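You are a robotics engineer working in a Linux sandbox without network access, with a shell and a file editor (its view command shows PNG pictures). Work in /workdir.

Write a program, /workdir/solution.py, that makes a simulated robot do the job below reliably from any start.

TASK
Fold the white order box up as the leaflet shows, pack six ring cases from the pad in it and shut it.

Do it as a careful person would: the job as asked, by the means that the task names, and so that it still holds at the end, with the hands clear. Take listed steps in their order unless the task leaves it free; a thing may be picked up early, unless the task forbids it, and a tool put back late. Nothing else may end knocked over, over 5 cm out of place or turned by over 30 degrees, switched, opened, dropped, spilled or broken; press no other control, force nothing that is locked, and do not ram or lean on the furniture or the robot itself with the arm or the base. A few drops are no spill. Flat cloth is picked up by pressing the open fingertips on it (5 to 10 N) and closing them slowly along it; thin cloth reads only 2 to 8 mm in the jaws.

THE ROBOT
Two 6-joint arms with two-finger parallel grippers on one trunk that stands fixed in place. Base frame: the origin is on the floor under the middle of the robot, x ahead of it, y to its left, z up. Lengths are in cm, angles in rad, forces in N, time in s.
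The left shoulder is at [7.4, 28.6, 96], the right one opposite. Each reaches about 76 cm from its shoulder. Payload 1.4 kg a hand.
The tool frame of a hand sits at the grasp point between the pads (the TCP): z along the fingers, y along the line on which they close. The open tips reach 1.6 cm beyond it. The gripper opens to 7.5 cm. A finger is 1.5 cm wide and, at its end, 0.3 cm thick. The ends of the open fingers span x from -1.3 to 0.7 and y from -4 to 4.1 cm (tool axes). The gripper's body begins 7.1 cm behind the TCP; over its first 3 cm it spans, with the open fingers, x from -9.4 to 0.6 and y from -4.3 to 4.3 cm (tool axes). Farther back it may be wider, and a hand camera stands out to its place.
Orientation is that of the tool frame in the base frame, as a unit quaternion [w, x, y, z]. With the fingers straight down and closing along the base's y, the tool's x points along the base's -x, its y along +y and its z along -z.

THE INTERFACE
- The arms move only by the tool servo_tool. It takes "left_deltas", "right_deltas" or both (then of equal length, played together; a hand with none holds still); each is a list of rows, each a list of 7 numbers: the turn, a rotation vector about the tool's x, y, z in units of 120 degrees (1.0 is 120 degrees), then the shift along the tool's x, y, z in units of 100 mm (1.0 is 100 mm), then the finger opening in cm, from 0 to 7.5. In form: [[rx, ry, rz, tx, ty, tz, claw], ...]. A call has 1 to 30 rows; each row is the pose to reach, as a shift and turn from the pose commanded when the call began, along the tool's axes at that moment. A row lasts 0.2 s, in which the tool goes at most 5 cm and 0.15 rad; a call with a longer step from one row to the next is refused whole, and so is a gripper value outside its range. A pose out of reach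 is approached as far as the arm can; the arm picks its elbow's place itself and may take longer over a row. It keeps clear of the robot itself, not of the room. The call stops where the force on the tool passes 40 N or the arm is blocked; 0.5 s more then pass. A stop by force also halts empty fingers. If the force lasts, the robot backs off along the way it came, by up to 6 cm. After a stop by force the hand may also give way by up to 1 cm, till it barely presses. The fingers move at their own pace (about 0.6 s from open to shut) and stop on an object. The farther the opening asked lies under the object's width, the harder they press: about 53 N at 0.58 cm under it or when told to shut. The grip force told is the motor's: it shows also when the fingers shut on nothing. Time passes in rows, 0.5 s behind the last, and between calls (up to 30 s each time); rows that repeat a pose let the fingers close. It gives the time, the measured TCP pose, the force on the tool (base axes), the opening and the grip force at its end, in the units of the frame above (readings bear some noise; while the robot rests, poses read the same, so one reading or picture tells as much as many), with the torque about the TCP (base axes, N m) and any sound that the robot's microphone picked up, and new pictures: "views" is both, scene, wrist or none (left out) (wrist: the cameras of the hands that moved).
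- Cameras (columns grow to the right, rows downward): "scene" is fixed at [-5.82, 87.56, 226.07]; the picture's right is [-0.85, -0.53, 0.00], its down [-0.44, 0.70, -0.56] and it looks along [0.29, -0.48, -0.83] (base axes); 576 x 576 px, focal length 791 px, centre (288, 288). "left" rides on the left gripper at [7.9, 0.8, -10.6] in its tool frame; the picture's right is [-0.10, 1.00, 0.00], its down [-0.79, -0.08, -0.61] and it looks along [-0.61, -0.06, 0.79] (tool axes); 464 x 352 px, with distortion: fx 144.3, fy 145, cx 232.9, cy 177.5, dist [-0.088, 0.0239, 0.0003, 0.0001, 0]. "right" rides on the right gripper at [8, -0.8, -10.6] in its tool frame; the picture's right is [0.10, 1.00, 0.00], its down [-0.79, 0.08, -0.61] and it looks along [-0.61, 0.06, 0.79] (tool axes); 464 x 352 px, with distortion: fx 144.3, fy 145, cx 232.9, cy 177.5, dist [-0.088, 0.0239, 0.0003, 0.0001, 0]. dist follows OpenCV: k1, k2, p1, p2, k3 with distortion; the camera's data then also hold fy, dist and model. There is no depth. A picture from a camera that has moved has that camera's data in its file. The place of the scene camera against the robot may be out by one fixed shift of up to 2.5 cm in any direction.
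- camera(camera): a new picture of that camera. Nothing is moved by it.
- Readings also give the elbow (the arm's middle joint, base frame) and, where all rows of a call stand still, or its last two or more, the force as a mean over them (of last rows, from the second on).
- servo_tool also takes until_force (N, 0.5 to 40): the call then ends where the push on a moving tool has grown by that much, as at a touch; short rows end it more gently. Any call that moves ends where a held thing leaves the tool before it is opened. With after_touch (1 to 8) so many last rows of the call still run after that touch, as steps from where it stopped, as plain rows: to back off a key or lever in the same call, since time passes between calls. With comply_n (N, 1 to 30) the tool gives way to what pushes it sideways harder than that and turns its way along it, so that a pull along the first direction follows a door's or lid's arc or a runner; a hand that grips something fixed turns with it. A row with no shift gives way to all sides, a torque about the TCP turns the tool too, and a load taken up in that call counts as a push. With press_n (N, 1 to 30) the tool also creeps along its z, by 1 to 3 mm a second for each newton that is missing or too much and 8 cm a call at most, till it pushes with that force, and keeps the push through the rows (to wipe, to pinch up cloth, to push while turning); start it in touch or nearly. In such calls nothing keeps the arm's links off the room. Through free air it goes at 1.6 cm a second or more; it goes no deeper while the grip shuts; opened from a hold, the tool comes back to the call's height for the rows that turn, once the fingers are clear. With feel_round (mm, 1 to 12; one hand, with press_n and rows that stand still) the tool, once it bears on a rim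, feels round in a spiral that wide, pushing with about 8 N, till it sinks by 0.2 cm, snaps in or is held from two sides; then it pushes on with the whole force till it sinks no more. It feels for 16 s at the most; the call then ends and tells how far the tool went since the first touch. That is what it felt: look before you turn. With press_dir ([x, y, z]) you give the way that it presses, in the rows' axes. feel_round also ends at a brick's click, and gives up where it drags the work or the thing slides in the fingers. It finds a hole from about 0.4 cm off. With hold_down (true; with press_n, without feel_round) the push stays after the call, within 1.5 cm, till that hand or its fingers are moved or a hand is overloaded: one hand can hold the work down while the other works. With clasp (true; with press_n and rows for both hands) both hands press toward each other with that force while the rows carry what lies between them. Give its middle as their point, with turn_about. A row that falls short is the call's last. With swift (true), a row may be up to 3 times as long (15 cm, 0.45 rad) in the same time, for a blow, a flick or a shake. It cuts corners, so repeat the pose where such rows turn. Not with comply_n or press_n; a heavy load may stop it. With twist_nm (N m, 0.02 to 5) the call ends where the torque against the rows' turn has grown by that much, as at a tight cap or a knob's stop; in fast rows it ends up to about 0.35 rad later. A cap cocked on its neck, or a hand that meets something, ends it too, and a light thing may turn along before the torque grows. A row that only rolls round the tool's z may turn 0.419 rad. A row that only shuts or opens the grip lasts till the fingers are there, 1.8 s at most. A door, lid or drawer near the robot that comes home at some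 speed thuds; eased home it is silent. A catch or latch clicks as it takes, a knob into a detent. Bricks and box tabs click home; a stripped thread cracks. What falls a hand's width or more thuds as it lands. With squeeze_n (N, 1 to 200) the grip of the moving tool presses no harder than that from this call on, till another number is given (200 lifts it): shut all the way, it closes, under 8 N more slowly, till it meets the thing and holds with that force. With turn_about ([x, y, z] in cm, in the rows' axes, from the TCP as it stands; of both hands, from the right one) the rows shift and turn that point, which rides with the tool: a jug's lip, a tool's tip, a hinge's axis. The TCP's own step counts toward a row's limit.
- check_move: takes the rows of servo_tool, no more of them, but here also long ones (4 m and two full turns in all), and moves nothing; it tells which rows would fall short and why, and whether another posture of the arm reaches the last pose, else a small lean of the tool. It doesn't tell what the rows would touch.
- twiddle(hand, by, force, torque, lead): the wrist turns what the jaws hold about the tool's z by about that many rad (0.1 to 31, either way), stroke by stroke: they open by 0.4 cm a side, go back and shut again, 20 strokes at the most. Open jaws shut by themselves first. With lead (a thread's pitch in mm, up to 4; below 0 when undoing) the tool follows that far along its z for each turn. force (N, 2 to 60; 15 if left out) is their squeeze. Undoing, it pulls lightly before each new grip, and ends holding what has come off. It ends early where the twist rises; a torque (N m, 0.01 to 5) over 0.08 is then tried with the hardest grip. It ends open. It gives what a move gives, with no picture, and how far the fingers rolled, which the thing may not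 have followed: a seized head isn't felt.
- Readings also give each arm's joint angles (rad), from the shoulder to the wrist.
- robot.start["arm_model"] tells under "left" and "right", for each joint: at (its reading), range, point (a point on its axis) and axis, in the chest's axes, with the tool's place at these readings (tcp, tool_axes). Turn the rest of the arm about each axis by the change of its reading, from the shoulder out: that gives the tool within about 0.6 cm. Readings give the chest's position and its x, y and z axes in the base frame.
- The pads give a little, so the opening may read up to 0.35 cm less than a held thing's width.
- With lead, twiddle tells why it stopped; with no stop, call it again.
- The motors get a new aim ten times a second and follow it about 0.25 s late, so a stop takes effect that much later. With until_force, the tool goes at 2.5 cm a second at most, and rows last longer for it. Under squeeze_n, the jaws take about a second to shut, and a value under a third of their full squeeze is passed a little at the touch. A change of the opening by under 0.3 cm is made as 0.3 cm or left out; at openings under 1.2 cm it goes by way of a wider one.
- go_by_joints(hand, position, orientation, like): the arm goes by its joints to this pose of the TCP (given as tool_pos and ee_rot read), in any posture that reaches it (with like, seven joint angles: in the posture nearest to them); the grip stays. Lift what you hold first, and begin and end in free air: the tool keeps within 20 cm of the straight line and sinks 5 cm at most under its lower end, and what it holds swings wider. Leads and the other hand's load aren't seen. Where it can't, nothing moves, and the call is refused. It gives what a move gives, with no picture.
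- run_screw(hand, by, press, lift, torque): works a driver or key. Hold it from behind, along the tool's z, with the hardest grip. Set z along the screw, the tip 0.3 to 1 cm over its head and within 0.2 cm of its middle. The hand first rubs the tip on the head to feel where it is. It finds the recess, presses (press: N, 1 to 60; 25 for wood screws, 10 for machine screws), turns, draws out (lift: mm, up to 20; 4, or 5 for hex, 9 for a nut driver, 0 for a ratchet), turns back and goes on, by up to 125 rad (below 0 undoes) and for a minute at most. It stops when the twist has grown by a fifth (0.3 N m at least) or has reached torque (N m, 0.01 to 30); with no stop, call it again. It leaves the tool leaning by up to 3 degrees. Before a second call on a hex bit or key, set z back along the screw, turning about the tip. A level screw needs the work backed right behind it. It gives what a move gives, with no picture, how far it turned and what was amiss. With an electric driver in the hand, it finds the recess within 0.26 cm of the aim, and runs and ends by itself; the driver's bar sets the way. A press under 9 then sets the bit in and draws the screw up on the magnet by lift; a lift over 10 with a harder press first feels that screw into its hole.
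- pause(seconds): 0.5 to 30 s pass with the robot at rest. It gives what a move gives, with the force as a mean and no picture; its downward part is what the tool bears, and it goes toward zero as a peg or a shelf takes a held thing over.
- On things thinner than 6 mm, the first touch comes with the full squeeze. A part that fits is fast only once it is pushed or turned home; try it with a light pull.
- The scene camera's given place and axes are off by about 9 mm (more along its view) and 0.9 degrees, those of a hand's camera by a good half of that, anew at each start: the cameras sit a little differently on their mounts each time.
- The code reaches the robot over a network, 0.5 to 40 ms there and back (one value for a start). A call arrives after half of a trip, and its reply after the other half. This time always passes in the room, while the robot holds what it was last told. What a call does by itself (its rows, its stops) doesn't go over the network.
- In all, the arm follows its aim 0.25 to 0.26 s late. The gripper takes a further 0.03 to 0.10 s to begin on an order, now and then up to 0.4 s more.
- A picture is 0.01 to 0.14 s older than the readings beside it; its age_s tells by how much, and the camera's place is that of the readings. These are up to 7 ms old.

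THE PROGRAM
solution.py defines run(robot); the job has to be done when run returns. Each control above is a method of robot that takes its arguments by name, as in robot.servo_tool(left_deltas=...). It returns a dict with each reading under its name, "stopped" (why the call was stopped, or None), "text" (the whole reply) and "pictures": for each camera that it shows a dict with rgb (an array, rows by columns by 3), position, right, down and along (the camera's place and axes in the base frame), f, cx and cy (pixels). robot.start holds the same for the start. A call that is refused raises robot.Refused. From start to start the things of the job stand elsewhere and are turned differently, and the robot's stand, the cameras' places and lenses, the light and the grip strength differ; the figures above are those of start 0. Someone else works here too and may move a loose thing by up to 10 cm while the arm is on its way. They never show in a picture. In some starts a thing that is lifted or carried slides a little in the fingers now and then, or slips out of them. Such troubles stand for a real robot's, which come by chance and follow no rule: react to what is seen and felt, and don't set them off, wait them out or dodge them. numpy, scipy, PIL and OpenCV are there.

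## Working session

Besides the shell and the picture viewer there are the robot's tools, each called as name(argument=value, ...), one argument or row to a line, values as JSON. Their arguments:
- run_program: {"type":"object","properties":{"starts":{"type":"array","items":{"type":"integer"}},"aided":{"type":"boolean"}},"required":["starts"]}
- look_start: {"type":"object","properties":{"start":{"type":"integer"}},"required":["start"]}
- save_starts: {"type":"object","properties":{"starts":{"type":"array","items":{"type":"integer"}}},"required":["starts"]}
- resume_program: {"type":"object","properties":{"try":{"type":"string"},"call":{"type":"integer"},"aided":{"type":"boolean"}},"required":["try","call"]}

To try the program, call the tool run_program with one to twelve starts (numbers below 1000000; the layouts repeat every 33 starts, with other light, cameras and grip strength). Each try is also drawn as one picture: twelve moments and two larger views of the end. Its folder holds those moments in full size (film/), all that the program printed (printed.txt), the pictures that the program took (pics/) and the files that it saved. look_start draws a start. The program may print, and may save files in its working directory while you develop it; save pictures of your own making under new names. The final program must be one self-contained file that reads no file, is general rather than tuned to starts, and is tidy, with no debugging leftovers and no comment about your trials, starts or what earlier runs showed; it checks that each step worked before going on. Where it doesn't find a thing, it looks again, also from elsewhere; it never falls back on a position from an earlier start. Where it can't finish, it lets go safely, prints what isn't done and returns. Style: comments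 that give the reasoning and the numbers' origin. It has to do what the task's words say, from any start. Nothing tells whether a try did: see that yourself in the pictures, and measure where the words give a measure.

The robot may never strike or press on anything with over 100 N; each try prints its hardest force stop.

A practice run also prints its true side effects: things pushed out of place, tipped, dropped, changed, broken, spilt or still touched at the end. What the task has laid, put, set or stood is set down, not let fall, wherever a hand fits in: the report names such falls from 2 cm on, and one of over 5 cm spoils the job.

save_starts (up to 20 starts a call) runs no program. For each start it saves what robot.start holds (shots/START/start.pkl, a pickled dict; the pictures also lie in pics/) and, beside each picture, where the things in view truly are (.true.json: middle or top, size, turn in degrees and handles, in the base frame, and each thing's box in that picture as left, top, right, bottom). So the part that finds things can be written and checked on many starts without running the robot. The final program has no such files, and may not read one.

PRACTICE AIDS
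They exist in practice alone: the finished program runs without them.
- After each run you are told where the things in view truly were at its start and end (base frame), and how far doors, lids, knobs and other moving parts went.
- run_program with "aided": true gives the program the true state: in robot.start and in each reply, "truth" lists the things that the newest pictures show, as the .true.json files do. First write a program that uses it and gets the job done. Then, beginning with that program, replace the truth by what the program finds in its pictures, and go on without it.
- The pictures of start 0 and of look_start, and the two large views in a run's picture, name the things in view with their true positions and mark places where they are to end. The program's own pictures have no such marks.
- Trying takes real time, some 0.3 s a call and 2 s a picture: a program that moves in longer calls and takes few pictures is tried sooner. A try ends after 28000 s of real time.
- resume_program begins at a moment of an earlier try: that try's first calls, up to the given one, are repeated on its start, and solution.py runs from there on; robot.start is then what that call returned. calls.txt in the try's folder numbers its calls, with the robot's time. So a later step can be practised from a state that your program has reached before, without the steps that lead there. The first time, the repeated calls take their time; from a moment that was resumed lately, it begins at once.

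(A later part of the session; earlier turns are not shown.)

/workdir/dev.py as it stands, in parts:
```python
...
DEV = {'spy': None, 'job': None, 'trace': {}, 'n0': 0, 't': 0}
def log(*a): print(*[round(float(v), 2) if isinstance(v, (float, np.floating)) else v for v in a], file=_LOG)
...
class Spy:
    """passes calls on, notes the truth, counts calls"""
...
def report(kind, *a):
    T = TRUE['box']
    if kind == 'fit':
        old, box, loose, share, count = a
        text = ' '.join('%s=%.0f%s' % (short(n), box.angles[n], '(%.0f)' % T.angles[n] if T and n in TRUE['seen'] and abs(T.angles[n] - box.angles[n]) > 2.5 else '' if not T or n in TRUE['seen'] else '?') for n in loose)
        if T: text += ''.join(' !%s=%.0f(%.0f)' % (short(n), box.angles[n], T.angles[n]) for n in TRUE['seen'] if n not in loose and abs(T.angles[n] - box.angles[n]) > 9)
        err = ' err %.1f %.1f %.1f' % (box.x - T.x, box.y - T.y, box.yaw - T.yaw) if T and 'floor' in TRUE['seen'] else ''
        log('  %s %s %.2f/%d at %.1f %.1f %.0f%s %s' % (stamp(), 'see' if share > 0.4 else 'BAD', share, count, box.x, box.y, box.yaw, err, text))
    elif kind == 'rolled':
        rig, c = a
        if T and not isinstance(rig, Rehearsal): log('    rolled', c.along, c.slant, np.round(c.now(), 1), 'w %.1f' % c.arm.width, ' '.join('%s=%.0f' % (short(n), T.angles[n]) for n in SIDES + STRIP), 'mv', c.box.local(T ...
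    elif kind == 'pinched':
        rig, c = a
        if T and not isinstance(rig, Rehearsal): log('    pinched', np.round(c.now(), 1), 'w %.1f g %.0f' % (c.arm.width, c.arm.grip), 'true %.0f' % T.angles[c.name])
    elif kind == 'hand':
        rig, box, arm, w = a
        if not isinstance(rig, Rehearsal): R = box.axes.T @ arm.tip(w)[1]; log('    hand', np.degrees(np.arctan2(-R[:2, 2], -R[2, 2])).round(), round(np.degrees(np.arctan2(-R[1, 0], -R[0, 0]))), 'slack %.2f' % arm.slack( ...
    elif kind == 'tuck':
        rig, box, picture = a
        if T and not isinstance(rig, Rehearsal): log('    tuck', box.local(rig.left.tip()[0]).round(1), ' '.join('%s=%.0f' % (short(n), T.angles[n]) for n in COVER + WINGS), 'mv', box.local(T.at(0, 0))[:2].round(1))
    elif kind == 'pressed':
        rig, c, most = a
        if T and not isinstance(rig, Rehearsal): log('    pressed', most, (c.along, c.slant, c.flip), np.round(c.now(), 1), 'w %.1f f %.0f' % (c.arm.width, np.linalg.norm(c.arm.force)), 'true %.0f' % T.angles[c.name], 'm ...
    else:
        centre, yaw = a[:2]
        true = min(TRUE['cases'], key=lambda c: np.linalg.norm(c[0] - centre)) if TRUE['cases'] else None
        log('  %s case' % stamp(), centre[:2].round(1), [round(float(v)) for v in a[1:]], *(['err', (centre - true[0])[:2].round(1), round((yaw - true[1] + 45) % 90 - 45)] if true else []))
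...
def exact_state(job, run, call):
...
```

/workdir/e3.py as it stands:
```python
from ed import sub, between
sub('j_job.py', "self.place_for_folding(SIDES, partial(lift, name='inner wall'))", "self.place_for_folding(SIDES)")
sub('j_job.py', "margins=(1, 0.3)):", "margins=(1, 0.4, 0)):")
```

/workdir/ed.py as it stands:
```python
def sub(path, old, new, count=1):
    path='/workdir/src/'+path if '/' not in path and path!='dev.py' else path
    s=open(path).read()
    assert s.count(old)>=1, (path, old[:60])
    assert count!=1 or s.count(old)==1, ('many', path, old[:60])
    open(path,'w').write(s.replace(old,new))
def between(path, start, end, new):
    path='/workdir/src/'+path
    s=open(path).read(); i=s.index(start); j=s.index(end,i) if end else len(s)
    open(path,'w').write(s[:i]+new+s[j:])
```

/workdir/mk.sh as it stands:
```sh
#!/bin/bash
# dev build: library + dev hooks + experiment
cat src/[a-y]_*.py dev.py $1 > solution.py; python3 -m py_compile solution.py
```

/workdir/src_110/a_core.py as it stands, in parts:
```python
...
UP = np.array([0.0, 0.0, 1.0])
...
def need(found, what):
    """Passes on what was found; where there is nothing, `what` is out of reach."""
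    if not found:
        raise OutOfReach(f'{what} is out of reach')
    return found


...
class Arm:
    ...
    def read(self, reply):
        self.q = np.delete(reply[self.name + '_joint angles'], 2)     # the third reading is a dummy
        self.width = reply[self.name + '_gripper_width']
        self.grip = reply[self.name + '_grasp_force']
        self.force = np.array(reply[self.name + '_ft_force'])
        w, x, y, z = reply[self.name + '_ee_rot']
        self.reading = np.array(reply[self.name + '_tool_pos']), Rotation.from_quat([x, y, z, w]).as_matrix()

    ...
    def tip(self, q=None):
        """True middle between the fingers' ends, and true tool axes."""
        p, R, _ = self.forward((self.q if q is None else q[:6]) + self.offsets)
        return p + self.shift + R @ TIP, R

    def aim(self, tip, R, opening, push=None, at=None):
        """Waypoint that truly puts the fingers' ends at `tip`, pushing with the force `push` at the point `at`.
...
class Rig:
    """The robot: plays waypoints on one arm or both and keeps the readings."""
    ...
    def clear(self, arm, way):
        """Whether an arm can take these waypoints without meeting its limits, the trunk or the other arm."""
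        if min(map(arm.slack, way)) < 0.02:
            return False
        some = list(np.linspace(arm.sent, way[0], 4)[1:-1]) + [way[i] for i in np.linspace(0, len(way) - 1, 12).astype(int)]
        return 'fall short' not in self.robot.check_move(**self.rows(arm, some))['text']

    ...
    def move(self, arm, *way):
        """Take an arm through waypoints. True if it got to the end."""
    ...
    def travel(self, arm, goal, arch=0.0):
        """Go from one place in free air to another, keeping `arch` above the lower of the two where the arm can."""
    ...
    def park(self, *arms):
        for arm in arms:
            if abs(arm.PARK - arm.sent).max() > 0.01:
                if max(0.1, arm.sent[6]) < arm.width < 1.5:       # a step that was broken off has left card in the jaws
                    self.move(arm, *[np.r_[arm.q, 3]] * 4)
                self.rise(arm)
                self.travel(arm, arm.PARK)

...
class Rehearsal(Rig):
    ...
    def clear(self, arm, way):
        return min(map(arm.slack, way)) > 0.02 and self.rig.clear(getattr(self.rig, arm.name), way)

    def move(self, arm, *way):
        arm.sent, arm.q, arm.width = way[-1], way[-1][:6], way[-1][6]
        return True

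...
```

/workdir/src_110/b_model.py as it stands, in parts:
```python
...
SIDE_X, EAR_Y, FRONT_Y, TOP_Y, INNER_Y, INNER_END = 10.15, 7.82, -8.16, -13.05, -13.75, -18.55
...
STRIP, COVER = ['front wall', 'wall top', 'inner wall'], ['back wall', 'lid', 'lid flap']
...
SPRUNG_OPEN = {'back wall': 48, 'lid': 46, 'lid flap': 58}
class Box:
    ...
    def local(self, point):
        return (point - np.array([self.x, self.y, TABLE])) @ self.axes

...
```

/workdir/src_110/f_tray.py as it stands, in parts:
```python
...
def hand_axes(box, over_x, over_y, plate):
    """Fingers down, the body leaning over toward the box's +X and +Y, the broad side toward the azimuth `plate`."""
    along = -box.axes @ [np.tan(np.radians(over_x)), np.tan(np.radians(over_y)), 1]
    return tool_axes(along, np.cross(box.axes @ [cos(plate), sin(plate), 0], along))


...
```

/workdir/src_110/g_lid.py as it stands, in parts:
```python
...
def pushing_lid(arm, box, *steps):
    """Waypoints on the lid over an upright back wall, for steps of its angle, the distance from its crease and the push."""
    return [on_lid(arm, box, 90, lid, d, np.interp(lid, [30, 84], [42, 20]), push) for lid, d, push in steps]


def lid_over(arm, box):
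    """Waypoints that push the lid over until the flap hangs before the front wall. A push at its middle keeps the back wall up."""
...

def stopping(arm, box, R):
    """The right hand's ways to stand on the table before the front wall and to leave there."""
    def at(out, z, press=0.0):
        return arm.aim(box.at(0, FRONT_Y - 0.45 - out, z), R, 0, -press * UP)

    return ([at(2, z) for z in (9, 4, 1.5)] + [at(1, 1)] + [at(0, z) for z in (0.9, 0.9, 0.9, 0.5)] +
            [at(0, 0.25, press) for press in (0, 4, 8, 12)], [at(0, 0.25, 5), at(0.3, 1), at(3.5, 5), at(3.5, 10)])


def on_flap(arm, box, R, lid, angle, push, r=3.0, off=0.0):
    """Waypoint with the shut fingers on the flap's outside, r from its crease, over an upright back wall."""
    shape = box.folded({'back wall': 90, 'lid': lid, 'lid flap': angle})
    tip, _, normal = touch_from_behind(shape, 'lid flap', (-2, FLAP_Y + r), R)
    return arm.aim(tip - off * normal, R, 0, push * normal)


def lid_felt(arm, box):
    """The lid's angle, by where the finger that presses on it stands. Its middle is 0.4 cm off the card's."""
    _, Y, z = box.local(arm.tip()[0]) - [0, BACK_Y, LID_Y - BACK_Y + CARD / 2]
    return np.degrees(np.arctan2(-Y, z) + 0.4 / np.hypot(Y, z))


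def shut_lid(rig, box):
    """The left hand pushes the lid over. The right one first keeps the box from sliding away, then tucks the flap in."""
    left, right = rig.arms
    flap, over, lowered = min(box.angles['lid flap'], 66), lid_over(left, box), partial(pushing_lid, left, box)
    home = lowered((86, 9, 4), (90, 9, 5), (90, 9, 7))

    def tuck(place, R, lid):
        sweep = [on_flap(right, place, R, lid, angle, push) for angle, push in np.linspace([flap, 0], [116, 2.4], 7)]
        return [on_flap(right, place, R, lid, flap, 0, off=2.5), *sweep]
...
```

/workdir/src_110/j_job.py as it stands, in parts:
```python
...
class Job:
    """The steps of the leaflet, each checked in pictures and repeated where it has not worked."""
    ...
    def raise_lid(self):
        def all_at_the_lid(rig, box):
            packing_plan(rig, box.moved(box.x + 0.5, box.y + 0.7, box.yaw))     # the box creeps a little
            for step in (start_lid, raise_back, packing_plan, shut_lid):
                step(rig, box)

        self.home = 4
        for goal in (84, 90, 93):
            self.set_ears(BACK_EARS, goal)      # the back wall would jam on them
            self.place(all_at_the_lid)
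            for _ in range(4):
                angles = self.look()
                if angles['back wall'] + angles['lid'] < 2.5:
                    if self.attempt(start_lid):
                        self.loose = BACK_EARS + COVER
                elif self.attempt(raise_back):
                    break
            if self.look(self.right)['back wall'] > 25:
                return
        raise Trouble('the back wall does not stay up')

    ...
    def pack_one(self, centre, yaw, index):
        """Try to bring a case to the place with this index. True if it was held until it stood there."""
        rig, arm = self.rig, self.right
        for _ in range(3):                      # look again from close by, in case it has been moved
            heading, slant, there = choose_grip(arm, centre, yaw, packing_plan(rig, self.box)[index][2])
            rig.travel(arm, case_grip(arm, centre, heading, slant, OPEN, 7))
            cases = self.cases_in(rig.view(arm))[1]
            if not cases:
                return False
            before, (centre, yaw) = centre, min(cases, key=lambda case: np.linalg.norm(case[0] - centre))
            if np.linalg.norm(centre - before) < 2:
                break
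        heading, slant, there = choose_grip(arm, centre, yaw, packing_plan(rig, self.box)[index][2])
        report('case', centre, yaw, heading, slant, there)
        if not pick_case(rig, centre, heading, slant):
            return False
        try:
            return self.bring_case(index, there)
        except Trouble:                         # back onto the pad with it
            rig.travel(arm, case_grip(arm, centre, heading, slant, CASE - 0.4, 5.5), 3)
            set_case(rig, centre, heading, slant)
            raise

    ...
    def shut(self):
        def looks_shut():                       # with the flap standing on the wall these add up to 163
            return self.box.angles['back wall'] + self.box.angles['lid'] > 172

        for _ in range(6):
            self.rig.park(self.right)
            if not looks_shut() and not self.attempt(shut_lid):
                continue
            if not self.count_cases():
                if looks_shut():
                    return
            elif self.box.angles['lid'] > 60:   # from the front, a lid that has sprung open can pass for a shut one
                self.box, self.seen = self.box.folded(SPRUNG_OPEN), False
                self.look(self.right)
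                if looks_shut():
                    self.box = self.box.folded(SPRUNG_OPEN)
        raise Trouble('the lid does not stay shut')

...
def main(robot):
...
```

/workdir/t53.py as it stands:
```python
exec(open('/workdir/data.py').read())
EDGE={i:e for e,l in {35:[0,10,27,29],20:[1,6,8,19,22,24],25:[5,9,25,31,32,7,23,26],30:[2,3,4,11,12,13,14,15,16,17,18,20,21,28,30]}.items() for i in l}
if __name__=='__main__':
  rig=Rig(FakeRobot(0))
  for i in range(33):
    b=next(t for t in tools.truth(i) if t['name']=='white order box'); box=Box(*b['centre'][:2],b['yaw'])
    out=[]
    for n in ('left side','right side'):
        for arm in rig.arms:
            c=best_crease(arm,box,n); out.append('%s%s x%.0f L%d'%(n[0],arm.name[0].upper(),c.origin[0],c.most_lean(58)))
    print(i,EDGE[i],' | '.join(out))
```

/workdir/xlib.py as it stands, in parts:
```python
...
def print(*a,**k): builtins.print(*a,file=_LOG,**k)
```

```bash
cd /workdir && cat > /tmp/e1.py <<'EOF'
exec(open('/workdir/ed.py').read())
between('g_lid.py', 'def stopping(', 'def on_flap(', '''def stopping(arm, box, R):
    """The right hand's ways to stand on the table against the front wall and to leave there.

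    It goes a little too far and shifts the box, so that the wall is known to be at the finger.
    """
    def at(out, z, press=0.0):
        return arm.aim(box.at(0, FRONT_Y - 0.45 - out, z), R, 0, -press * UP)

    return ([at(2, z) for z in (9, 4, 1.5)] + [at(1, 1)] + [at(-0.8, z) for z in (0.9, 0.9, 0.9, 0.5)] +
            [at(-0.8, 0.25, press) for press in (0, 4, 8, 12)], [at(-0.8, 0.25, 5), at(0.3, 1), at(3.5, 5), at(3.5, 10)])


''')
s = open('/workdir/src/g_lid.py').read()
s = s[:s.index('def shut_lid(')] + '''def tuck_flap(rig, box, R, flap):
    """Hold the flap in while the lid comes down. True if it has gone behind the front wall.

    Under 100 degrees its end lands on the wall, which stops the lid at 73. Over 130 it would stay too square to hold the lid.
    """
    left, right = rig.arms
    lid = lid_felt(left, box)
    sweep = [on_flap(right, box, R, lid, angle, push) for angle, push in np.linspace([flap, 0], [120, 2.6], 7)]
    rig.move(right, *np.repeat([on_flap(right, box, R, lid, flap, 0, off=2.5), *sweep], 3, 0))
    for deeper in (0, 1, 2):
        for lid in np.arange(67, 85, 2.5):
            # The right finger goes down with the flap. Too high it would push the box, too low it would hold the lid up.
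            rig.move(right, *[on_flap(right, box, R, min(lid_felt(left, box) + 3.5, 79), 120, 2.6, off=-deeper)] * 3)
            rig.move(left, *pushing_lid(left, box, (lid, 9, np.interp(lid, [65, 81], [2, 4]))) * 3)
            report('felt', rig, box)
            if lid > 78 and lid_felt(left, box) < 73.5:
                break
        else:
            return True
        rig.move(left, *pushing_lid(left, box, (66, 9, 1.5)) * 5)         # pressed on, the flap would be bent flat
        rig.move(right, *[on_flap(right, box, R, lid_felt(left, box) + 3.5, 120, 2.6, off=-deeper - 1)] * 6)
    return False


def shut_lid(rig, box):
    """The left hand pushes the lid over. The right one first keeps the box from sliding away, then tucks the flap in."""
    left, right = rig.arms
    flap, home = min(box.angles['lid flap'], 66), ((86, 9, 4), (90, 9, 5), (90, 9, 7))

    def away(R):
        return [right.aim(box.at(0, Y, z), R, 0) for Y, z in ((-9, 6.5), (-13, 10))]

    def feasible(R):
        tuck = [on_flap(right, box, R, 62, flap, 0, off=2.5)] + [on_flap(right, box, R, lid, 120, 2.6, off=-1) for lid in (62, 79)]
        return rig.clear(right, sum(stopping(right, box, R), []) + tuck + away(R))

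    options = (hand_axes(box, x, y, plate) for y in (-40, -50) for x in (0, -10, -20, -30) for plate in (0, -30))
    R, = need(next(([R] for R in options if feasible(R)), None), 'the lid flap')
    over = lid_over(left, box)
    need(rig.clear(left, over + pushing_lid(left, box, *home)), 'the lid')
    if isinstance(rig, Rehearsal):              # the rest goes by feel
        return
    stop, aside = stopping(right, box, R)
    rig.travel(right, stop[0])
    rig.move(right, *stop[1:])
    rig.travel(left, over[0])
    rig.move(left, *np.repeat(over[1:], 3, 0))
    box.x, box.y, _ = box.at(0, box.local(right.tip()[0])[1] - FRONT_Y + 0.45)
    report('felt', rig, box)
    if lid_felt(left, box) < 54:                # a wing stands on a wall
        rig.move(left, *over[-3::-2], over[0])
        return rig.park(right, left)
    rig.move(right, *np.repeat(aside, 3, 0))
    tucked = tuck_flap(rig, box, R, flap)
    rig.move(right, *np.repeat(away(R), 3, 0))
    report('tuck', rig, box, True)
    if tucked:
        rig.move(left, *np.repeat(pushing_lid(left, box, *home), 4, 0))
    box.angles |= dict.fromkeys(COVER, 90) if tucked else SPRUNG_OPEN
    rig.park(right, left)
'''
open('/workdir/src/g_lid.py', 'w').write(s)
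sub('j_job.py', "for goal in (84, 90, 93):", "for goal in (84, 84, 88):")
sub('j_job.py', """        for _ in range(6):
            self.rig.park(self.right)
            if not looks_shut()""", """        for _ in range(3):
            self.rig.park(self.right)
            if not looks_shut()""")
d = open('/workdir/dev.py').read()
d = d.replace("""    elif kind == 'tuck':""", """    elif kind == 'felt':
        rig, box = a
        log('    felt %.0f' % lid_felt(rig.left, box), 'tip', box.local(rig.right.tip()[0])[1:].round(1), *(['bw %.0f l %.0f lf %.0f' % tuple(T.angles[n] for n in ('back wall', 'lid', 'lid flap')), 'mv', box.local(T.at(0, 0))[:2].round(1)] if T else []))
    elif kind == 'tuck':""")
open('/workdir/dev.py', 'w').write(d)
EOF
cat ed.py; python3 /tmp/e1.py; grep -n "^COVER\|COVER *=" src/*.py | head -3; grep -n "STRIP, COVER\|COVER =" -A2 src/b_model.py
cat > exp49.py <<'EOF'


def run(robot):
    job = Job(Rig(Spy(robot))); rig = job.rig
    exact_state(job, '103_start151', 689)
    job.box.y -= 0.6
    shut_lid(rig, job.box)
EOF
./mk.sh exp49.py
```

```text
def sub(path, old, new, count=1):
    path='/workdir/src/'+path if '/' not in path and path!='dev.py' else path
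    s=open(path).read()
    assert s.count(old)>=1, (path, old[:60])
    assert count!=1 or s.count(old)==1, ('many', path, old[:60])
    open(path,'w').write(s.replace(old,new))
def between(path, start, end, new):
    path='/workdir/src/'+path
    s=open(path).read(); i=s.index(start); j=s.index(end,i) if end else len(s)
    open(path,'w').write(s[:i]+new+s[j:])
src/b_model.py:53:STRIP, COVER = ['front wall', 'wall top', 'inner wall'], ['back wall', 'lid', 'lid flap']
53:STRIP, COVER = ['front wall', 'wall top', 'inner wall'], ['back wall', 'lid', 'lid flap']
54-LOCKED = dict.fromkeys(SIDES + FRONT_EARS + ['front wall'], 90) | {'wall top': 80, 'inner wall': 99}
55-SPRUNG_OPEN = {'back wall': 48, 'lid': 46, 'lid flap': 58}
```

resume_program(
  try="runs/103_start151",
  call=689,
  aided=true,
)

```text
start 151: the program ran to its end; ended at 1048 s after 31 calls; force stops 0; side effects: none; picture: runs/112_start151/film.png
truly, at the start (base frame, cm): white order box middle [38.9, 27.6, 75.1], turned -16.0 degrees; ring case middle [42.6, -25.0, 76.9], turned 162.0 degrees; white order box inside top [38.9, 27.7, 75.3], turned -16.0 degrees; ring case middle [39.4, -6.5, 76.9], turned 161.0 degrees; ring case middle [44.9, -16.8, 76.9], turned 170.0 degrees; ring case middle [34.9, -22.9, 76.9], turned 169.0 degrees; ring case middle [37.2, -14.7, 76.9], turned 166.0 degrees; ring case middle [47.1, -8.6, 76.9], turned 168.0 degrees; white order box inner wall middle [34.3, 12.1, 75.1], turned to 0.0 degrees (shut 90.0, open 0.0); white order box wall top middle [35.1, 14.7, 75.1], turned to -0.0 degrees (shut 90.0, open 0.0); white order box front wall middle [35.9, 17.4, 75.1], turned to -0.0 degrees (shut 90.0, open 0.0); white order box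 left front ear middle [23.8, 20.8, 75.1], turned to -0.0 degrees (shut 90.0, open 0.0); white order box right front ear middle [47.9, 13.7, 75.1], turned to -0.0 degrees (shut 90.0, open 0.0); pad middle [41.0, -15.7, 75.3], turned 165.0 degrees; pink mould half middle [32.5, -40.0, 75.8], turned -84.0 degrees; white order box left side middle [26.8, 31.1, 75.1], turned to 0.0 degrees (shut 90.0, open 0.0)
truly, at the end (base frame, cm): white order box middle [37.5, 11.4, 75.1], turned -11.0 degrees; ring case middle [43.2, 13.5, 76.6], turned 168.0 degrees; white order box inside top [37.5, 11.6, 75.3], turned -11.0 degrees; ring case middle [37.8, 14.4, 76.6], turned 169.0 degrees; ring case middle [32.6, 15.5, 76.6], turned 168.0 degrees; ring case middle [42.4, 7.2, 76.6], turned 168.0 degrees; ring case middle [36.7, 8.5, 76.6], turned 169.0 degrees; ring case middle [31.2, 9.5, 76.6], turned 169.0 degrees; pink mould half middle [32.5, -40.0, 75.8], turned -84.0 degrees; yellow mould half middle [45.5, -40.0, 75.8], turned -95.0 degrees; white order box left back ear middle [31.7, 20.5, 77.6], turned to 89.9 degrees (shut 90.0, open 0.0); mould clamp middle [40.5, -55.0, 78.8], turned -90.0 degrees; white order box back wall middle [39.1, 19.5, 77.6], turned to 87.6 degrees (shut 90.0, open 0.0); white order box left lid wing middle [28.0, 13.7, 77.9], turned to 88.8 degrees (shut 90.0, open 0.0); white order box left side middle [27.5, 13.4, 77.6], turned to 89.7 degrees (shut 90.0, open 0.0); white order box lid middle [37.6, 12.1, 79.8], turned to 94.6 degrees (shut 90.0, open 0.0)
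truly, parts that move: white order box inner wall turns from 90 (shut) to 0 (open) degrees: 0 at the start, 0 to 100.5 on the way, 100.5 at the end; white order box wall top turns from 90 (shut) to 0 (open) degrees: -0 at the start, -0 to 78.6 on the way, 78.5 at the end; white order box front wall turns from 90 (shut) to 0 (open) degrees: -0 at the start, -0 to 89.5 on the way, 89.5 at the end; white order box left front ear turns from 90 (shut) to 0 (open) degrees: -0 at the start, -0 to 89.6 on the way, 89.6 at the end; white order box right front ear turns from 90 (shut) to 0 (open) degrees: -0 at the start, -0 to -0 on the way, -0 at the end; white order box left side turns from 90 (shut) to 0 (open) degrees: 0 at the start, 0 to 89.7 on the way, 89.7 at the end; white order box lid flap turns from 90 (shut) to 0 (open) degrees: 70.8 at the start, 70.7 to 108.7 on the way, 85.2 at the end; white order box lid turns from 90 (shut) to 0 (open) degrees: 0.1 at the start, 0 to 94.6 on the way, 94.6 at the end
```

```bash
cd /workdir; cat runs/112_start151/log.txt | cut -c1-150
```

```text
#689/989s shut_lid
    felt 64 tip [-8.6 -0.3] bw 91 l 64 lf 71 mv [-0.2 -0.2]
    felt 65 tip [-5.7  8.5] bw 85 l 72 lf 108 mv [-0.2 -0.1]
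    felt 67 tip [-5.7  8.3] bw 85 l 74 lf 109 mv [-0.2  0. ]
    felt 71 tip [-5.8  7.8] bw 86 l 77 lf 106 mv [-0.1  0.4]
    felt 76 tip [-5.7  7. ] bw 86 l 82 lf 92 mv [-0.2  0.9]
    felt 79 tip [-5.6  6. ] bw 87 l 85 lf 92 mv [-0.3  1.2]
    felt 81 tip [-5.6  6. ] bw 87 l 87 lf 91 mv [-0.3  1.2]
    felt 84 tip [-5.5  6.1] bw 87 l 89 lf 90 mv [-0.3  1.2]
    felt 87 tip [-5.4  6.1] bw 87 l 91 lf 88 mv [-0.3  1.2]
    tuck [-0.4 -0.3  5.8] bw=87 l=91 lf=88 llw=89 rlw=90 mv [-0.3  1.2]
```

```bash
cd /workdir && cat > exp40.py <<'EOF'


def run(robot):
    DEV['limit'] = 1550; DEV['trace'] = {'tuck_flap': 6}; DEV['names'] = ['back wall', 'lid', 'lid flap']
    try: main(Spy(robot))
    except SystemError as e: print(e)
EOF
./mk.sh exp40.py; export OMP_NUM_THREADS=1 OPENBLAS_NUM_THREADS=1; timeout 300 python3 mock2.py 10 2>&1 | tail -3 | cut -c1-200; cp -r src src_113
```

```text
10 e 35 cpu 39 t 730 checks 289 cannot 1 43 23 0|40 12 -16|43 10 0
```

run_program(
  starts=[191,193,198,199,201,204,206,208,209,215,223,227],
  aided=true,
)

```text
start 191: the program ran to its end; ended at 1551 s after 1012 calls; force stops 2, the hardest at 40 N; side effects: none; picture: runs/113_start191/film.png
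truly, at the start (base frame, cm): white order box middle [45.1, 12.9, 75.1], turned -13.0 degrees; ring case middle [57.4, -10.8, 76.9], turned 104.0 degrees; white order box inside top [45.1, 13.0, 75.3], turned -13.0 degrees; ring case middle [59.9, -18.5, 76.9], turned 111.0 degrees; ring case middle [49.3, -13.5, 76.9], turned 109.0 degrees; ring case middle [43.7, -23.7, 76.9], turned 105.0 degrees; ring case middle [41.2, -16.1, 76.9], turned 112.0 degrees; ring case middle [51.8, -21.1, 76.9], turned 113.0 degrees; white order box left front ear middle [30.4, 5.1, 75.1], turned to -0.0 degrees (shut 90.0, open 0.0); white order box left side middle [32.8, 15.6, 75.1], turned to 0.0 degrees (shut 90.0, open 0.0); white order box front wall middle [42.7, 2.5, 75.1], turned to -0.0 degrees (shut 90.0, open 0.0); white order box wall top middle [42.1, -0.2, 75.1], turned to 0.0 degrees (shut 90.0, open 0.0); white order box inner wall middle [41.5, -2.9, 75.1], turned to 0.0 degrees (shut 90.0, open 0.0); white order box left back ear middle [35.1, 25.9, 75.1], turned to 0.0 degrees (shut 90.0, open 0.0); pink mould half middle [37.5, -40.0, 75.8], turned -84.0 degrees; mould clamp middle [45.5, -55.0, 78.8], turned -90.0 degrees
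truly, at the end (base frame, cm): white order box middle [40.6, 12.9, 75.1], turned -4.0 degrees; ring case middle [46.0, 15.7, 76.6], turned 85.0 degrees; white order box inside top [40.6, 13.0, 75.3], turned -4.0 degrees; ring case middle [40.9, 16.0, 76.6], turned 86.0 degrees; ring case middle [35.4, 16.3, 76.6], turned 86.0 degrees; ring case middle [46.1, 8.0, 76.6], turned 85.0 degrees; ring case middle [40.3, 8.8, 76.6], turned 85.0 degrees; ring case middle [34.7, 9.1, 76.6], turned 85.0 degrees; white order box lid flap middle [41.1, 19.6, 95.3], turned to 33.4 degrees (shut 90.0, open 0.0); white order box wall top middle [39.9, 5.0, 80.1], turned to 79.5 degrees (shut 90.0, open 0.0); white order box lid middle [41.3, 22.6, 86.4], turned to 52.0 degrees (shut 90.0, open 0.0); white order box right lid wing middle [50.8, 19.9, 86.3], turned to 90.1 degrees (shut 90.0, open 0.0); white order box inner wall middle [40.0, 5.4, 77.8], turned to 99.5 degrees (shut 90.0, open 0.0); white order box left lid wing middle [31.4, 21.4, 86.3], turned to 88.8 degrees (shut 90.0, open 0.0); white order box front wall middle [39.9, 4.7, 77.6], turned to 89.5 degrees (shut 90.0, open 0.0); white order box right side middle [50.7, 12.1, 77.6], turned to 89.1 degrees (shut 90.0, open 0.0)
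truly, parts that move: white order box left front ear turns from 90 (shut) to 0 (open) degrees: -0 at the start, -28.5 to 159.6 on the way, 89.6 at the end; white order box left side turns from 90 (shut) to 0 (open) degrees: 0 at the start, 0 to 148.8 on the way, 89.3 at the end; white order box front wall turns from 90 (shut) to 0 (open) degrees: -0 at the start, -0.3 to 90.6 on the way, 89.5 at the end; white order box wall top turns from 90 (shut) to 0 (open) degrees: 0 at the start, -0.5 to 81.9 on the way, 79.5 at the end; white order box inner wall turns from 90 (shut) to 0 (open) degrees: 0 at the start, 0 to 126 on the way, 99.5 at the end; white order box left back ear turns from 90 (shut) to 0 (open) degrees: 0 at the start, -28.8 to 172 on the way, 88.8 at the end; white order box left lid wing turns from 90 (shut) to 0 (open) degrees: 0 at the start, 0 to 156.4 on the way, 88.8 at the end; white order box lid turns from 90 (shut) to 0 (open) degrees: -0 at the start, -0.6 to 87.6 on the way, 52 at the end
Setback in shutting the lid: the lid does not stay shut.
dev time limit

start 193: the program ran to its end; ended at 1551 s after 1037 calls; force stops 0; side effects: none; picture: runs/113_start193/film.png
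truly, at the start (base frame, cm): white order box middle [47.5, 6.0, 75.1], turned 22.0 degrees; ring case middle [54.3, -20.4, 76.9], turned 90.0 degrees; white order box inside top [47.5, 6.1, 75.3], turned 22.0 degrees; ring case middle [62.8, -20.5, 76.9], turned 85.0 degrees; ring case middle [54.2, -28.4, 76.9], turned 94.0 degrees; ring case middle [45.7, -28.2, 76.9], turned 86.0 degrees; ring case middle [62.7, -28.5, 76.9], turned 92.0 degrees; ring case middle [45.8, -20.2, 76.9], turned 93.0 degrees; white order box left back ear middle [31.9, 11.0, 75.1], turned to 0.0 degrees (shut 90.0, open 0.0); white order box left side middle [35.9, 1.2, 75.1], turned to 0.0 degrees (shut 90.0, open 0.0); white order box left lid wing middle [28.8, 21.0, 75.1], turned to 0.0 degrees (shut 90.0, open 0.0); white order box left front ear middle [40.0, -8.8, 75.1], turned to -0.0 degrees (shut 90.0, open 0.0); white order box back wall middle [43.5, 15.8, 75.1], turned to -0.0 degrees (shut 90.0, open 0.0); pink mould half middle [42.5, -40.0, 75.8], turned -84.0 degrees; white order box lid middle [39.7, 25.1, 75.1], turned to -0.0 degrees (shut 90.0, open 0.0); white order box front wall middle [51.6, -3.8, 75.1], turned to -0.0 degrees (shut 90.0, open 0.0)
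truly, at the end (base frame, cm): white order box middle [40.0, 14.4, 75.1], turned -5.0 degrees; ring case middle [46.1, 16.8, 76.6], turned 86.0 degrees; white order box inside top [40.0, 14.6, 75.3], turned -5.0 degrees; ring case middle [40.1, 17.4, 76.6], turned 85.0 degrees; ring case middle [34.9, 17.4, 76.6], turned 86.0 degrees; ring case middle [45.3, 10.1, 76.6], turned 86.0 degrees; ring case middle [39.7, 10.4, 76.6], turned 86.0 degrees; ring case middle [34.2, 10.8, 76.6], turned 86.0 degrees; white order box lid flap middle [40.5, 20.6, 95.2], turned to 35.4 degrees (shut 90.0, open 0.0); white order box lid middle [40.8, 23.9, 86.4], turned to 52.5 degrees (shut 90.0, open 0.0); white order box right lid wing middle [50.3, 21.1, 86.3], turned to 89.9 degrees (shut 90.0, open 0.0); white order box left lid wing middle [30.8, 22.8, 86.3], turned to 85.3 degrees (shut 90.0, open 0.0); white order box wall top middle [39.3, 6.6, 80.1], turned to 77.4 degrees (shut 90.0, open 0.0); white order box inner wall middle [39.3, 6.9, 77.8], turned to 101.6 degrees (shut 90.0, open 0.0); white order box front wall middle [39.3, 6.2, 77.6], turned to 89.6 degrees (shut 90.0, open 0.0); white order box right side middle [50.1, 13.5, 77.6], turned to 89.4 degrees (shut 90.0, open 0.0)
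truly, parts that move: white order box left back ear turns from 90 (shut) to 0 (open) degrees: 0 at the start, -16.9 to 172 on the way, 88.3 at the end; white order box left side turns from 90 (shut) to 0 (open) degrees: 0 at the start, 0 to 143.7 on the way, 89.1 at the end; white order box left lid wing turns from 90 (shut) to 0 (open) degrees: 0 at the start, 0 to 146.3 on the way, 85.3 at the end; white order box left front ear turns from 90 (shut) to 0 (open) degrees: -0 at the start, -16.6 to 160.9 on the way, 89.6 at the end; white order box back wall turns from 90 (shut) to 0 (open) degrees: -0 at the start, -1.2 to 90.7 on the way, 51 at the end; white order box lid turns from 90 (shut) to 0 (open) degrees: -0 at the start, -0.8 to 87.5 on the way, 52.5 at the end; white order box front wall turns from 90 (shut) to 0 (open) degrees: -0 at the start, -0.6 to 90.6 on the way, 89.6 at the end; white order box lid flap turns from 90 (shut) to 0 (open) degrees: -0 at the start, -0 to 127.7 on the way, 35.4 at the end
Setback in shutting the lid: the lid does not stay shut.
dev time limit

start 198: the program ran to its end; ended at 1550 s after 1025 calls; force stops 1, the hardest at 40 N; side effects: order box lid is still touched; order box flap is still touched; picture: runs/113_start198/film.png
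truly, at the start (base frame, cm): white order box middle [51.7, 14.9, 75.1], turned 22.0 degrees; ring case middle [52.5, -34.9, 76.9], turned 126.0 degrees; white order box inside top [51.6, 15.0, 75.3], turned 22.0 degrees; ring case middle [59.0, -29.5, 76.9], turned 134.0 degrees; ring case middle [65.6, -24.1, 76.9], turned 132.0 degrees; ring case middle [60.5, -17.9, 76.9], turned 125.0 degrees; ring case middle [47.4, -28.7, 76.9], turned 133.0 degrees; ring case middle [54.0, -23.3, 76.9], turned 130.0 degrees; white order box left side middle [40.0, 10.2, 75.1], turned to 0.0 degrees (shut 90.0, open 0.0); white order box left back ear middle [36.0, 20.0, 75.1], turned to 0.0 degrees (shut 90.0, open 0.0); white order box left front ear middle [44.0, 0.2, 75.1], turned to -0.0 degrees (shut 90.0, open 0.0); white order box left lid wing middle [33.1, 30.1, 75.1], turned to 0.0 degrees (shut 90.0, open 0.0); pink mould half middle [47.5, -45.0, 75.8], turned -84.0 degrees; pad middle [56.5, -26.4, 75.3], turned 129.0 degrees; white order box back wall middle [47.7, 24.7, 75.1], turned to -0.0 degrees (shut 90.0, open 0.0); white order box front wall middle [55.6, 5.0, 75.1], turned to -0.0 degrees (shut 90.0, open 0.0)
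truly, at the end (base frame, cm): white order box middle [41.7, 9.2, 75.1], turned -4.0 degrees; ring case middle [48.1, 11.6, 76.6], turned 86.0 degrees; white order box inside top [41.7, 9.4, 75.3], turned -4.0 degrees; ring case middle [42.5, 12.0, 76.6], turned 86.0 degrees; ring case middle [37.0, 12.3, 76.6], turned 87.0 degrees; ring case middle [47.5, 5.0, 76.6], turned 86.0 degrees; ring case middle [41.9, 5.4, 76.6], turned 87.0 degrees; ring case middle [36.1, 5.9, 76.6], turned 86.0 degrees; white order box lid middle [41.8, 10.3, 82.3], turned to 75.9 degrees (shut 90.0, open 0.0); white order box lid flap middle [41.1, 1.2, 83.7], turned to 40.8 degrees (shut 90.0, open 0.0); white order box wall top middle [41.2, 1.4, 80.1], turned to 78.3 degrees (shut 90.0, open 0.0); white order box front wall middle [41.1, 1.1, 77.6], turned to 89.5 degrees (shut 90.0, open 0.0); white order box inner wall middle [41.2, 1.8, 77.8], turned to 100.7 degrees (shut 90.0, open 0.0); white order box left lid wing middle [32.0, 10.1, 80.6], turned to 89.9 degrees (shut 90.0, open 0.0); white order box back wall middle [42.2, 17.5, 77.6], turned to 87.0 degrees (shut 90.0, open 0.0); white order box right lid wing middle [51.3, 8.8, 80.6], turned to 91.7 degrees (shut 90.0, open 0.0)
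truly, parts that move: white order box left side turns from 90 (shut) to 0 (open) degrees: 0 at the start, 0 to 145.2 on the way, 90 at the end; white order box left back ear turns from 90 (shut) to 0 (open) degrees: 0 at the start, -20.4 to 172 on the way, 90.1 at the end; white order box left front ear turns from 90 (shut) to 0 (open) degrees: -0 at the start, -20.1 to 162 on the way, 89.6 at the end; white order box left lid wing turns from 90 (shut) to 0 (open) degrees: 0 at the start, 0 to 155.2 on the way, 89.9 at the end; white order box back wall turns from 90 (shut) to 0 (open) degrees: -0 at the start, -1.5 to 90.7 on the way, 87 at the end; white order box front wall turns from 90 (shut) to 0 (open) degrees: -0 at the start, -0.3 to 90.6 on the way, 89.5 at the end; white order box lid flap turns from 90 (shut) to 0 (open) degrees: 0 at the start, 0 to 128.2 on the way, 40.8 at the end; white order box lid turns from 90 (shut) to 0 (open) degrees: -0 at the start, -1.5 to 87.5 on the way, 75.9 at the end
Setback in shutting the lid: the lid does not stay shut.
dev time limit

start 199: the program ran to its end; ended at 1551 s after 1266 calls; force stops 0; side effects: none; picture: runs/113_start199/film.png
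truly, at the start (base frame, cm): white order box middle [43.7, 18.3, 75.1], turned -11.0 degrees; ring case middle [41.9, -8.9, 76.9], turned -24.0 degrees; white order box inside top [43.7, 18.5, 75.3], turned -11.0 degrees; ring case middle [30.9, -12.7, 76.9], turned -23.0 degrees; ring case middle [26.9, -20.2, 76.9], turned -25.0 degrees; ring case middle [34.0, -23.9, 76.9], turned -32.0 degrees; ring case middle [37.9, -16.4, 76.9], turned -27.0 degrees; ring case middle [34.8, -5.2, 76.9], turned -31.0 degrees; pad middle [34.4, -14.6, 75.3], turned -28.0 degrees; pink mould half middle [32.5, -35.0, 75.8], turned -84.0 degrees; yellow mould half middle [45.5, -35.0, 75.8], turned -95.0 degrees; white order box left front ear middle [29.3, 10.2, 75.1], turned to -0.0 degrees (shut 90.0, open 0.0); white order box left side middle [31.3, 20.7, 75.1], turned to 0.0 degrees (shut 90.0, open 0.0); white order box wall top middle [41.2, 5.1, 75.1], turned to 0.0 degrees (shut 90.0, open 0.0); white order box inner wall middle [40.6, 2.5, 75.1], turned to 0.0 degrees (shut 90.0, open 0.0); white order box front wall middle [41.7, 7.9, 75.1], turned to -0.0 degrees (shut 90.0, open 0.0)
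truly, at the end (base frame, cm): white order box middle [39.9, 8.3, 75.1], turned -9.0 degrees; ring case middle [41.9, -8.9, 76.9], turned -24.0 degrees; white order box inside top [39.9, 8.5, 75.3], turned -9.0 degrees; ring case middle [30.9, -12.7, 76.9], turned -23.0 degrees; ring case middle [26.9, -20.2, 76.9], turned -25.0 degrees; ring case middle [34.0, -23.9, 76.9], turned -32.0 degrees; ring case middle [37.9, -16.4, 76.9], turned -27.0 degrees; ring case middle [35.2, -8.2, 76.9], turned -31.0 degrees; white order box lid flap middle [43.4, 31.5, 89.4], turned to 71.0 degrees (shut 90.0, open 0.0); white order box left lid wing middle [32.8, 26.8, 84.5], turned to 90.0 degrees (shut 90.0, open 0.0); pad middle [34.4, -14.6, 75.3], turned -28.0 degrees; white order box wall top middle [38.7, 0.5, 80.1], turned to 77.1 degrees (shut 90.0, open 0.0); white order box lid middle [42.6, 26.2, 82.8], turned to 0.1 degrees (shut 90.0, open 0.0); white order box front wall middle [38.6, 0.2, 77.6], turned to 89.6 degrees (shut 90.0, open 0.0); white order box inner wall middle [38.7, 0.9, 77.8], turned to 101.9 degrees (shut 90.0, open 0.0); pink mould half middle [32.5, -35.0, 75.8], turned -84.0 degrees
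truly, parts that move: white order box left front ear turns from 90 (shut) to 0 (open) degrees: -0 at the start, -34.3 to 164.7 on the way, 89.6 at the end; white order box left side turns from 90 (shut) to 0 (open) degrees: 0 at the start, 0 to 150.5 on the way, 89.3 at the end; white order box wall top turns from 90 (shut) to 0 (open) degrees: 0 at the start, -0.6 to 79.5 on the way, 77.1 at the end; white order box inner wall turns from 90 (shut) to 0 (open) degrees: 0 at the start, 0 to 131.9 on the way, 101.9 at the end; white order box front wall turns from 90 (shut) to 0 (open) degrees: -0 at the start, -0.7 to 90.6 on the way, 89.6 at the end; white order box left lid wing turns from 90 (shut) to 0 (open) degrees: 0 at the start, 0 to 157.6 on the way, 90 at the end; white order box left back ear turns from 90 (shut) to 0 (open) degrees: 0 at the start, -34.7 to 172 on the way, 98.1 at the end; white order box lid turns from 90 (shut) to 0 (open) degrees: -0 at the start, -0.4 to 12.9 on the way, 0.1 at the end
Setback in packing: not all six ring cases are in the box.
dev time limit

start 201: the program ran to its end; ended at 1550 s after 1062 calls; force stops 4, the hardest at 40 N; side effects: order box front is still touched; order box lid is still touched; picture: runs/113_start201/film.png
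truly, at the start (base frame, cm): white order box middle [53.7, 19.2, 75.1], turned 19.0 degrees; ring case middle [55.8, -10.2, 76.9], turned 117.0 degrees; white order box inside top [53.7, 19.4, 75.3], turned 19.0 degrees; ring case middle [48.5, -14.6, 76.9], turned 122.0 degrees; ring case middle [45.4, -25.8, 76.9], turned 118.0 degrees; ring case middle [59.9, -17.0, 76.9], turned 124.0 degrees; ring case middle [41.2, -19.0, 76.9], turned 125.0 degrees; ring case middle [52.6, -21.4, 76.9], turned 126.0 degrees; pad middle [50.6, -18.0, 75.3], turned 121.0 degrees; pink mould half middle [42.5, -40.0, 75.8], turned -84.0 degrees; white order box left side middle [41.8, 15.1, 75.1], turned to 0.0 degrees (shut 90.0, open 0.0); white order box left front ear middle [45.3, 5.0, 75.1], turned to -0.0 degrees (shut 90.0, open 0.0); yellow mould half middle [55.5, -40.0, 75.8], turned -95.0 degrees; white order box left back ear middle [38.4, 25.1, 75.1], turned to 0.0 degrees (shut 90.0, open 0.0); white order box left lid wing middle [35.9, 35.4, 75.1], turned to 0.0 degrees (shut 90.0, open 0.0); mould clamp middle [50.5, -55.0, 78.8], turned -90.0 degrees
truly, at the end (base frame, cm): white order box middle [41.2, 9.7, 75.1], turned -2.0 degrees; ring case middle [46.6, 12.7, 76.6], turned 88.0 degrees; white order box inside top [41.2, 9.9, 75.3], turned -2.0 degrees; ring case middle [41.6, 12.8, 76.6], turned 88.0 degrees; ring case middle [36.0, 12.8, 76.6], turned 88.0 degrees; ring case middle [46.4, 6.0, 76.6], turned 88.0 degrees; ring case middle [41.3, 6.2, 76.6], turned 88.0 degrees; ring case middle [35.8, 6.2, 76.6], turned 88.0 degrees; white order box front wall middle [40.9, 1.5, 77.6], turned to 89.4 degrees (shut 90.0, open 0.0); white order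 box inner wall middle [41.0, 2.2, 77.7], turned to 94.4 degrees (shut 90.0, open 0.0); white order box wall top middle [41.0, 1.9, 80.1], turned to 84.8 degrees (shut 90.0, open 0.0); white order box back wall middle [41.5, 17.8, 77.6], turned to 90.5 degrees (shut 90.0, open 0.0); white order box lid middle [41.2, 11.0, 83.4], turned to 63.2 degrees (shut 90.0, open 0.0); white order box left back ear middle [34.0, 17.8, 77.6], turned to 90.2 degrees (shut 90.0, open 0.0); white order box right back ear middle [48.9, 17.3, 77.6], turned to 90.2 degrees (shut 90.0, open 0.0); white order box lid flap middle [41.0, 2.1, 86.6], turned to 33.3 degrees (shut 90.0, open 0.0)
truly, parts that move: white order box left side turns from 90 (shut) to 0 (open) degrees: 0 at the start, 0 to 145.8 on the way, 89.3 at the end; white order box left front ear turns from 90 (shut) to 0 (open) degrees: -0 at the start, -20.5 to 151.1 on the way, 89.6 at the end; white order box left back ear turns from 90 (shut) to 0 (open) degrees: 0 at the start, -20.7 to 172 on the way, 90.2 at the end; white order box left lid wing turns from 90 (shut) to 0 (open) degrees: 0 at the start, 0 to 152 on the way, 88.2 at the end; white order box lid flap turns from 90 (shut) to 0 (open) degrees: 0 at the start, 0 to 127.8 on the way, 33.3 at the end; white order box lid turns from 90 (shut) to 0 (open) degrees: -0 at the start, -0.7 to 87.8 on the way, 63.2 at the end; white order box back wall turns from 90 (shut) to 0 (open) degrees: -0 at the start, -1 to 90.7 on the way, 90.5 at the end; white order box right lid wing turns from 90 (shut) to 0 (open) degrees: 0 at the start, 0 to 160.7 on the way, 90.5 at the end
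dev time limit

start 204: the program ran to its end; ended at 1192 s after 810 calls; force stops 0; side effects: none; picture: runs/113_start204/film.png
truly, at the start (base frame, cm): white order box middle [43.8, 23.0, 75.1], turned -12.0 degrees; ring case middle [35.3, -8.8, 76.9], turned 77.0 degrees; white order box inside top [43.8, 23.2, 75.3], turned -12.0 degrees; ring case middle [36.6, -0.9, 76.9], turned 84.0 degrees; ring case middle [45.0, -2.3, 76.9], turned 81.0 degrees; ring case middle [52.0, -11.6, 76.9], turned 83.0 degrees; ring case middle [53.3, -3.7, 76.9], turned 76.0 degrees; ring case middle [43.6, -10.2, 76.9], turned 85.0 degrees; white order box left front ear middle [29.3, 15.0, 75.1], turned to -0.0 degrees (shut 90.0, open 0.0); white order box left side middle [31.4, 25.5, 75.1], turned to 0.0 degrees (shut 90.0, open 0.0); white order box front wall middle [41.6, 12.6, 75.1], turned to -0.0 degrees (shut 90.0, open 0.0); locating pin middle [28.0, -58.5, 76.6], turned -90.0 degrees; white order box wall top middle [41.1, 9.9, 75.1], turned to 0.0 degrees (shut 90.0, open 0.0); mould clamp middle [40.5, -45.0, 78.8], turned -90.0 degrees; spacer middle [32.2, -59.5, 76.7], turned -90.0 degrees; white order box inner wall middle [40.5, 7.2, 75.1], turned to 0.0 degrees (shut 90.0, open 0.0)
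truly, at the end (base frame, cm): white order box middle [40.8, 14.6, 75.1], turned -10.0 degrees; ring case middle [46.4, 15.8, 76.6], turned 169.0 degrees; white order box inside top [40.9, 14.7, 75.3], turned -10.0 degrees; ring case middle [41.3, 16.7, 76.6], turned 169.0 degrees; ring case middle [35.8, 17.6, 76.6], turned 169.0 degrees; ring case middle [45.7, 10.4, 76.6], turned 169.0 degrees; ring case middle [40.4, 11.5, 76.6], turned 169.0 degrees; ring case middle [34.7, 12.1, 76.6], turned 168.0 degrees; pink mould half middle [32.5, -30.0, 75.8], turned -84.0 degrees; mould clamp middle [40.5, -45.0, 78.8], turned -90.0 degrees; white order box left back ear middle [34.9, 23.6, 77.6], turned to 89.9 degrees (shut 90.0, open 0.0); yellow mould half middle [45.5, -30.0, 75.8], turned -95.0 degrees; white order box back wall middle [42.3, 22.7, 77.6], turned to 87.6 degrees (shut 90.0, open 0.0); locating pin middle [28.0, -58.5, 76.6], turned -90.0 degrees; spacer middle [32.2, -59.5, 76.7], turned -90.0 degrees; thumb nut middle [36.7, -59.5, 77.0], turned -90.0 degrees
truly, parts that move: white order box left front ear turns from 90 (shut) to 0 (open) degrees: -0 at the start, -16.1 to 170 on the way, 89.6 at the end; white order box left side turns from 90 (shut) to 0 (open) degrees: 0 at the start, 0 to 143.6 on the way, 89.6 at the end; white order box front wall turns from 90 (shut) to 0 (open) degrees: -0 at the start, -0.7 to 90.6 on the way, 89.5 at the end; white order box wall top turns from 90 (shut) to 0 (open) degrees: 0 at the start, -0.4 to 83.9 on the way, 82 at the end; white order box inner wall turns from 90 (shut) to 0 (open) degrees: 0 at the start, 0 to 123.3 on the way, 97.1 at the end; white order box left back ear turns from 90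 (shut) to 0 (open) degrees: 0 at the start, -16.3 to 172 on the way, 89.9 at the end; white order box left lid wing turns from 90 (shut) to 0 (open) degrees: 0 at the start, 0 to 158.3 on the way, 89.7 at the end; white order box back wall turns from 90 (shut) to 0 (open) degrees: -0 at the start, -0.8 to 90.7 on the way, 87.6 at the end

start 206: the program ran to its end; ended at 1555 s after 1103 calls; force stops 1, the hardest at 40 N; side effects: none; picture: runs/113_start206/film.png
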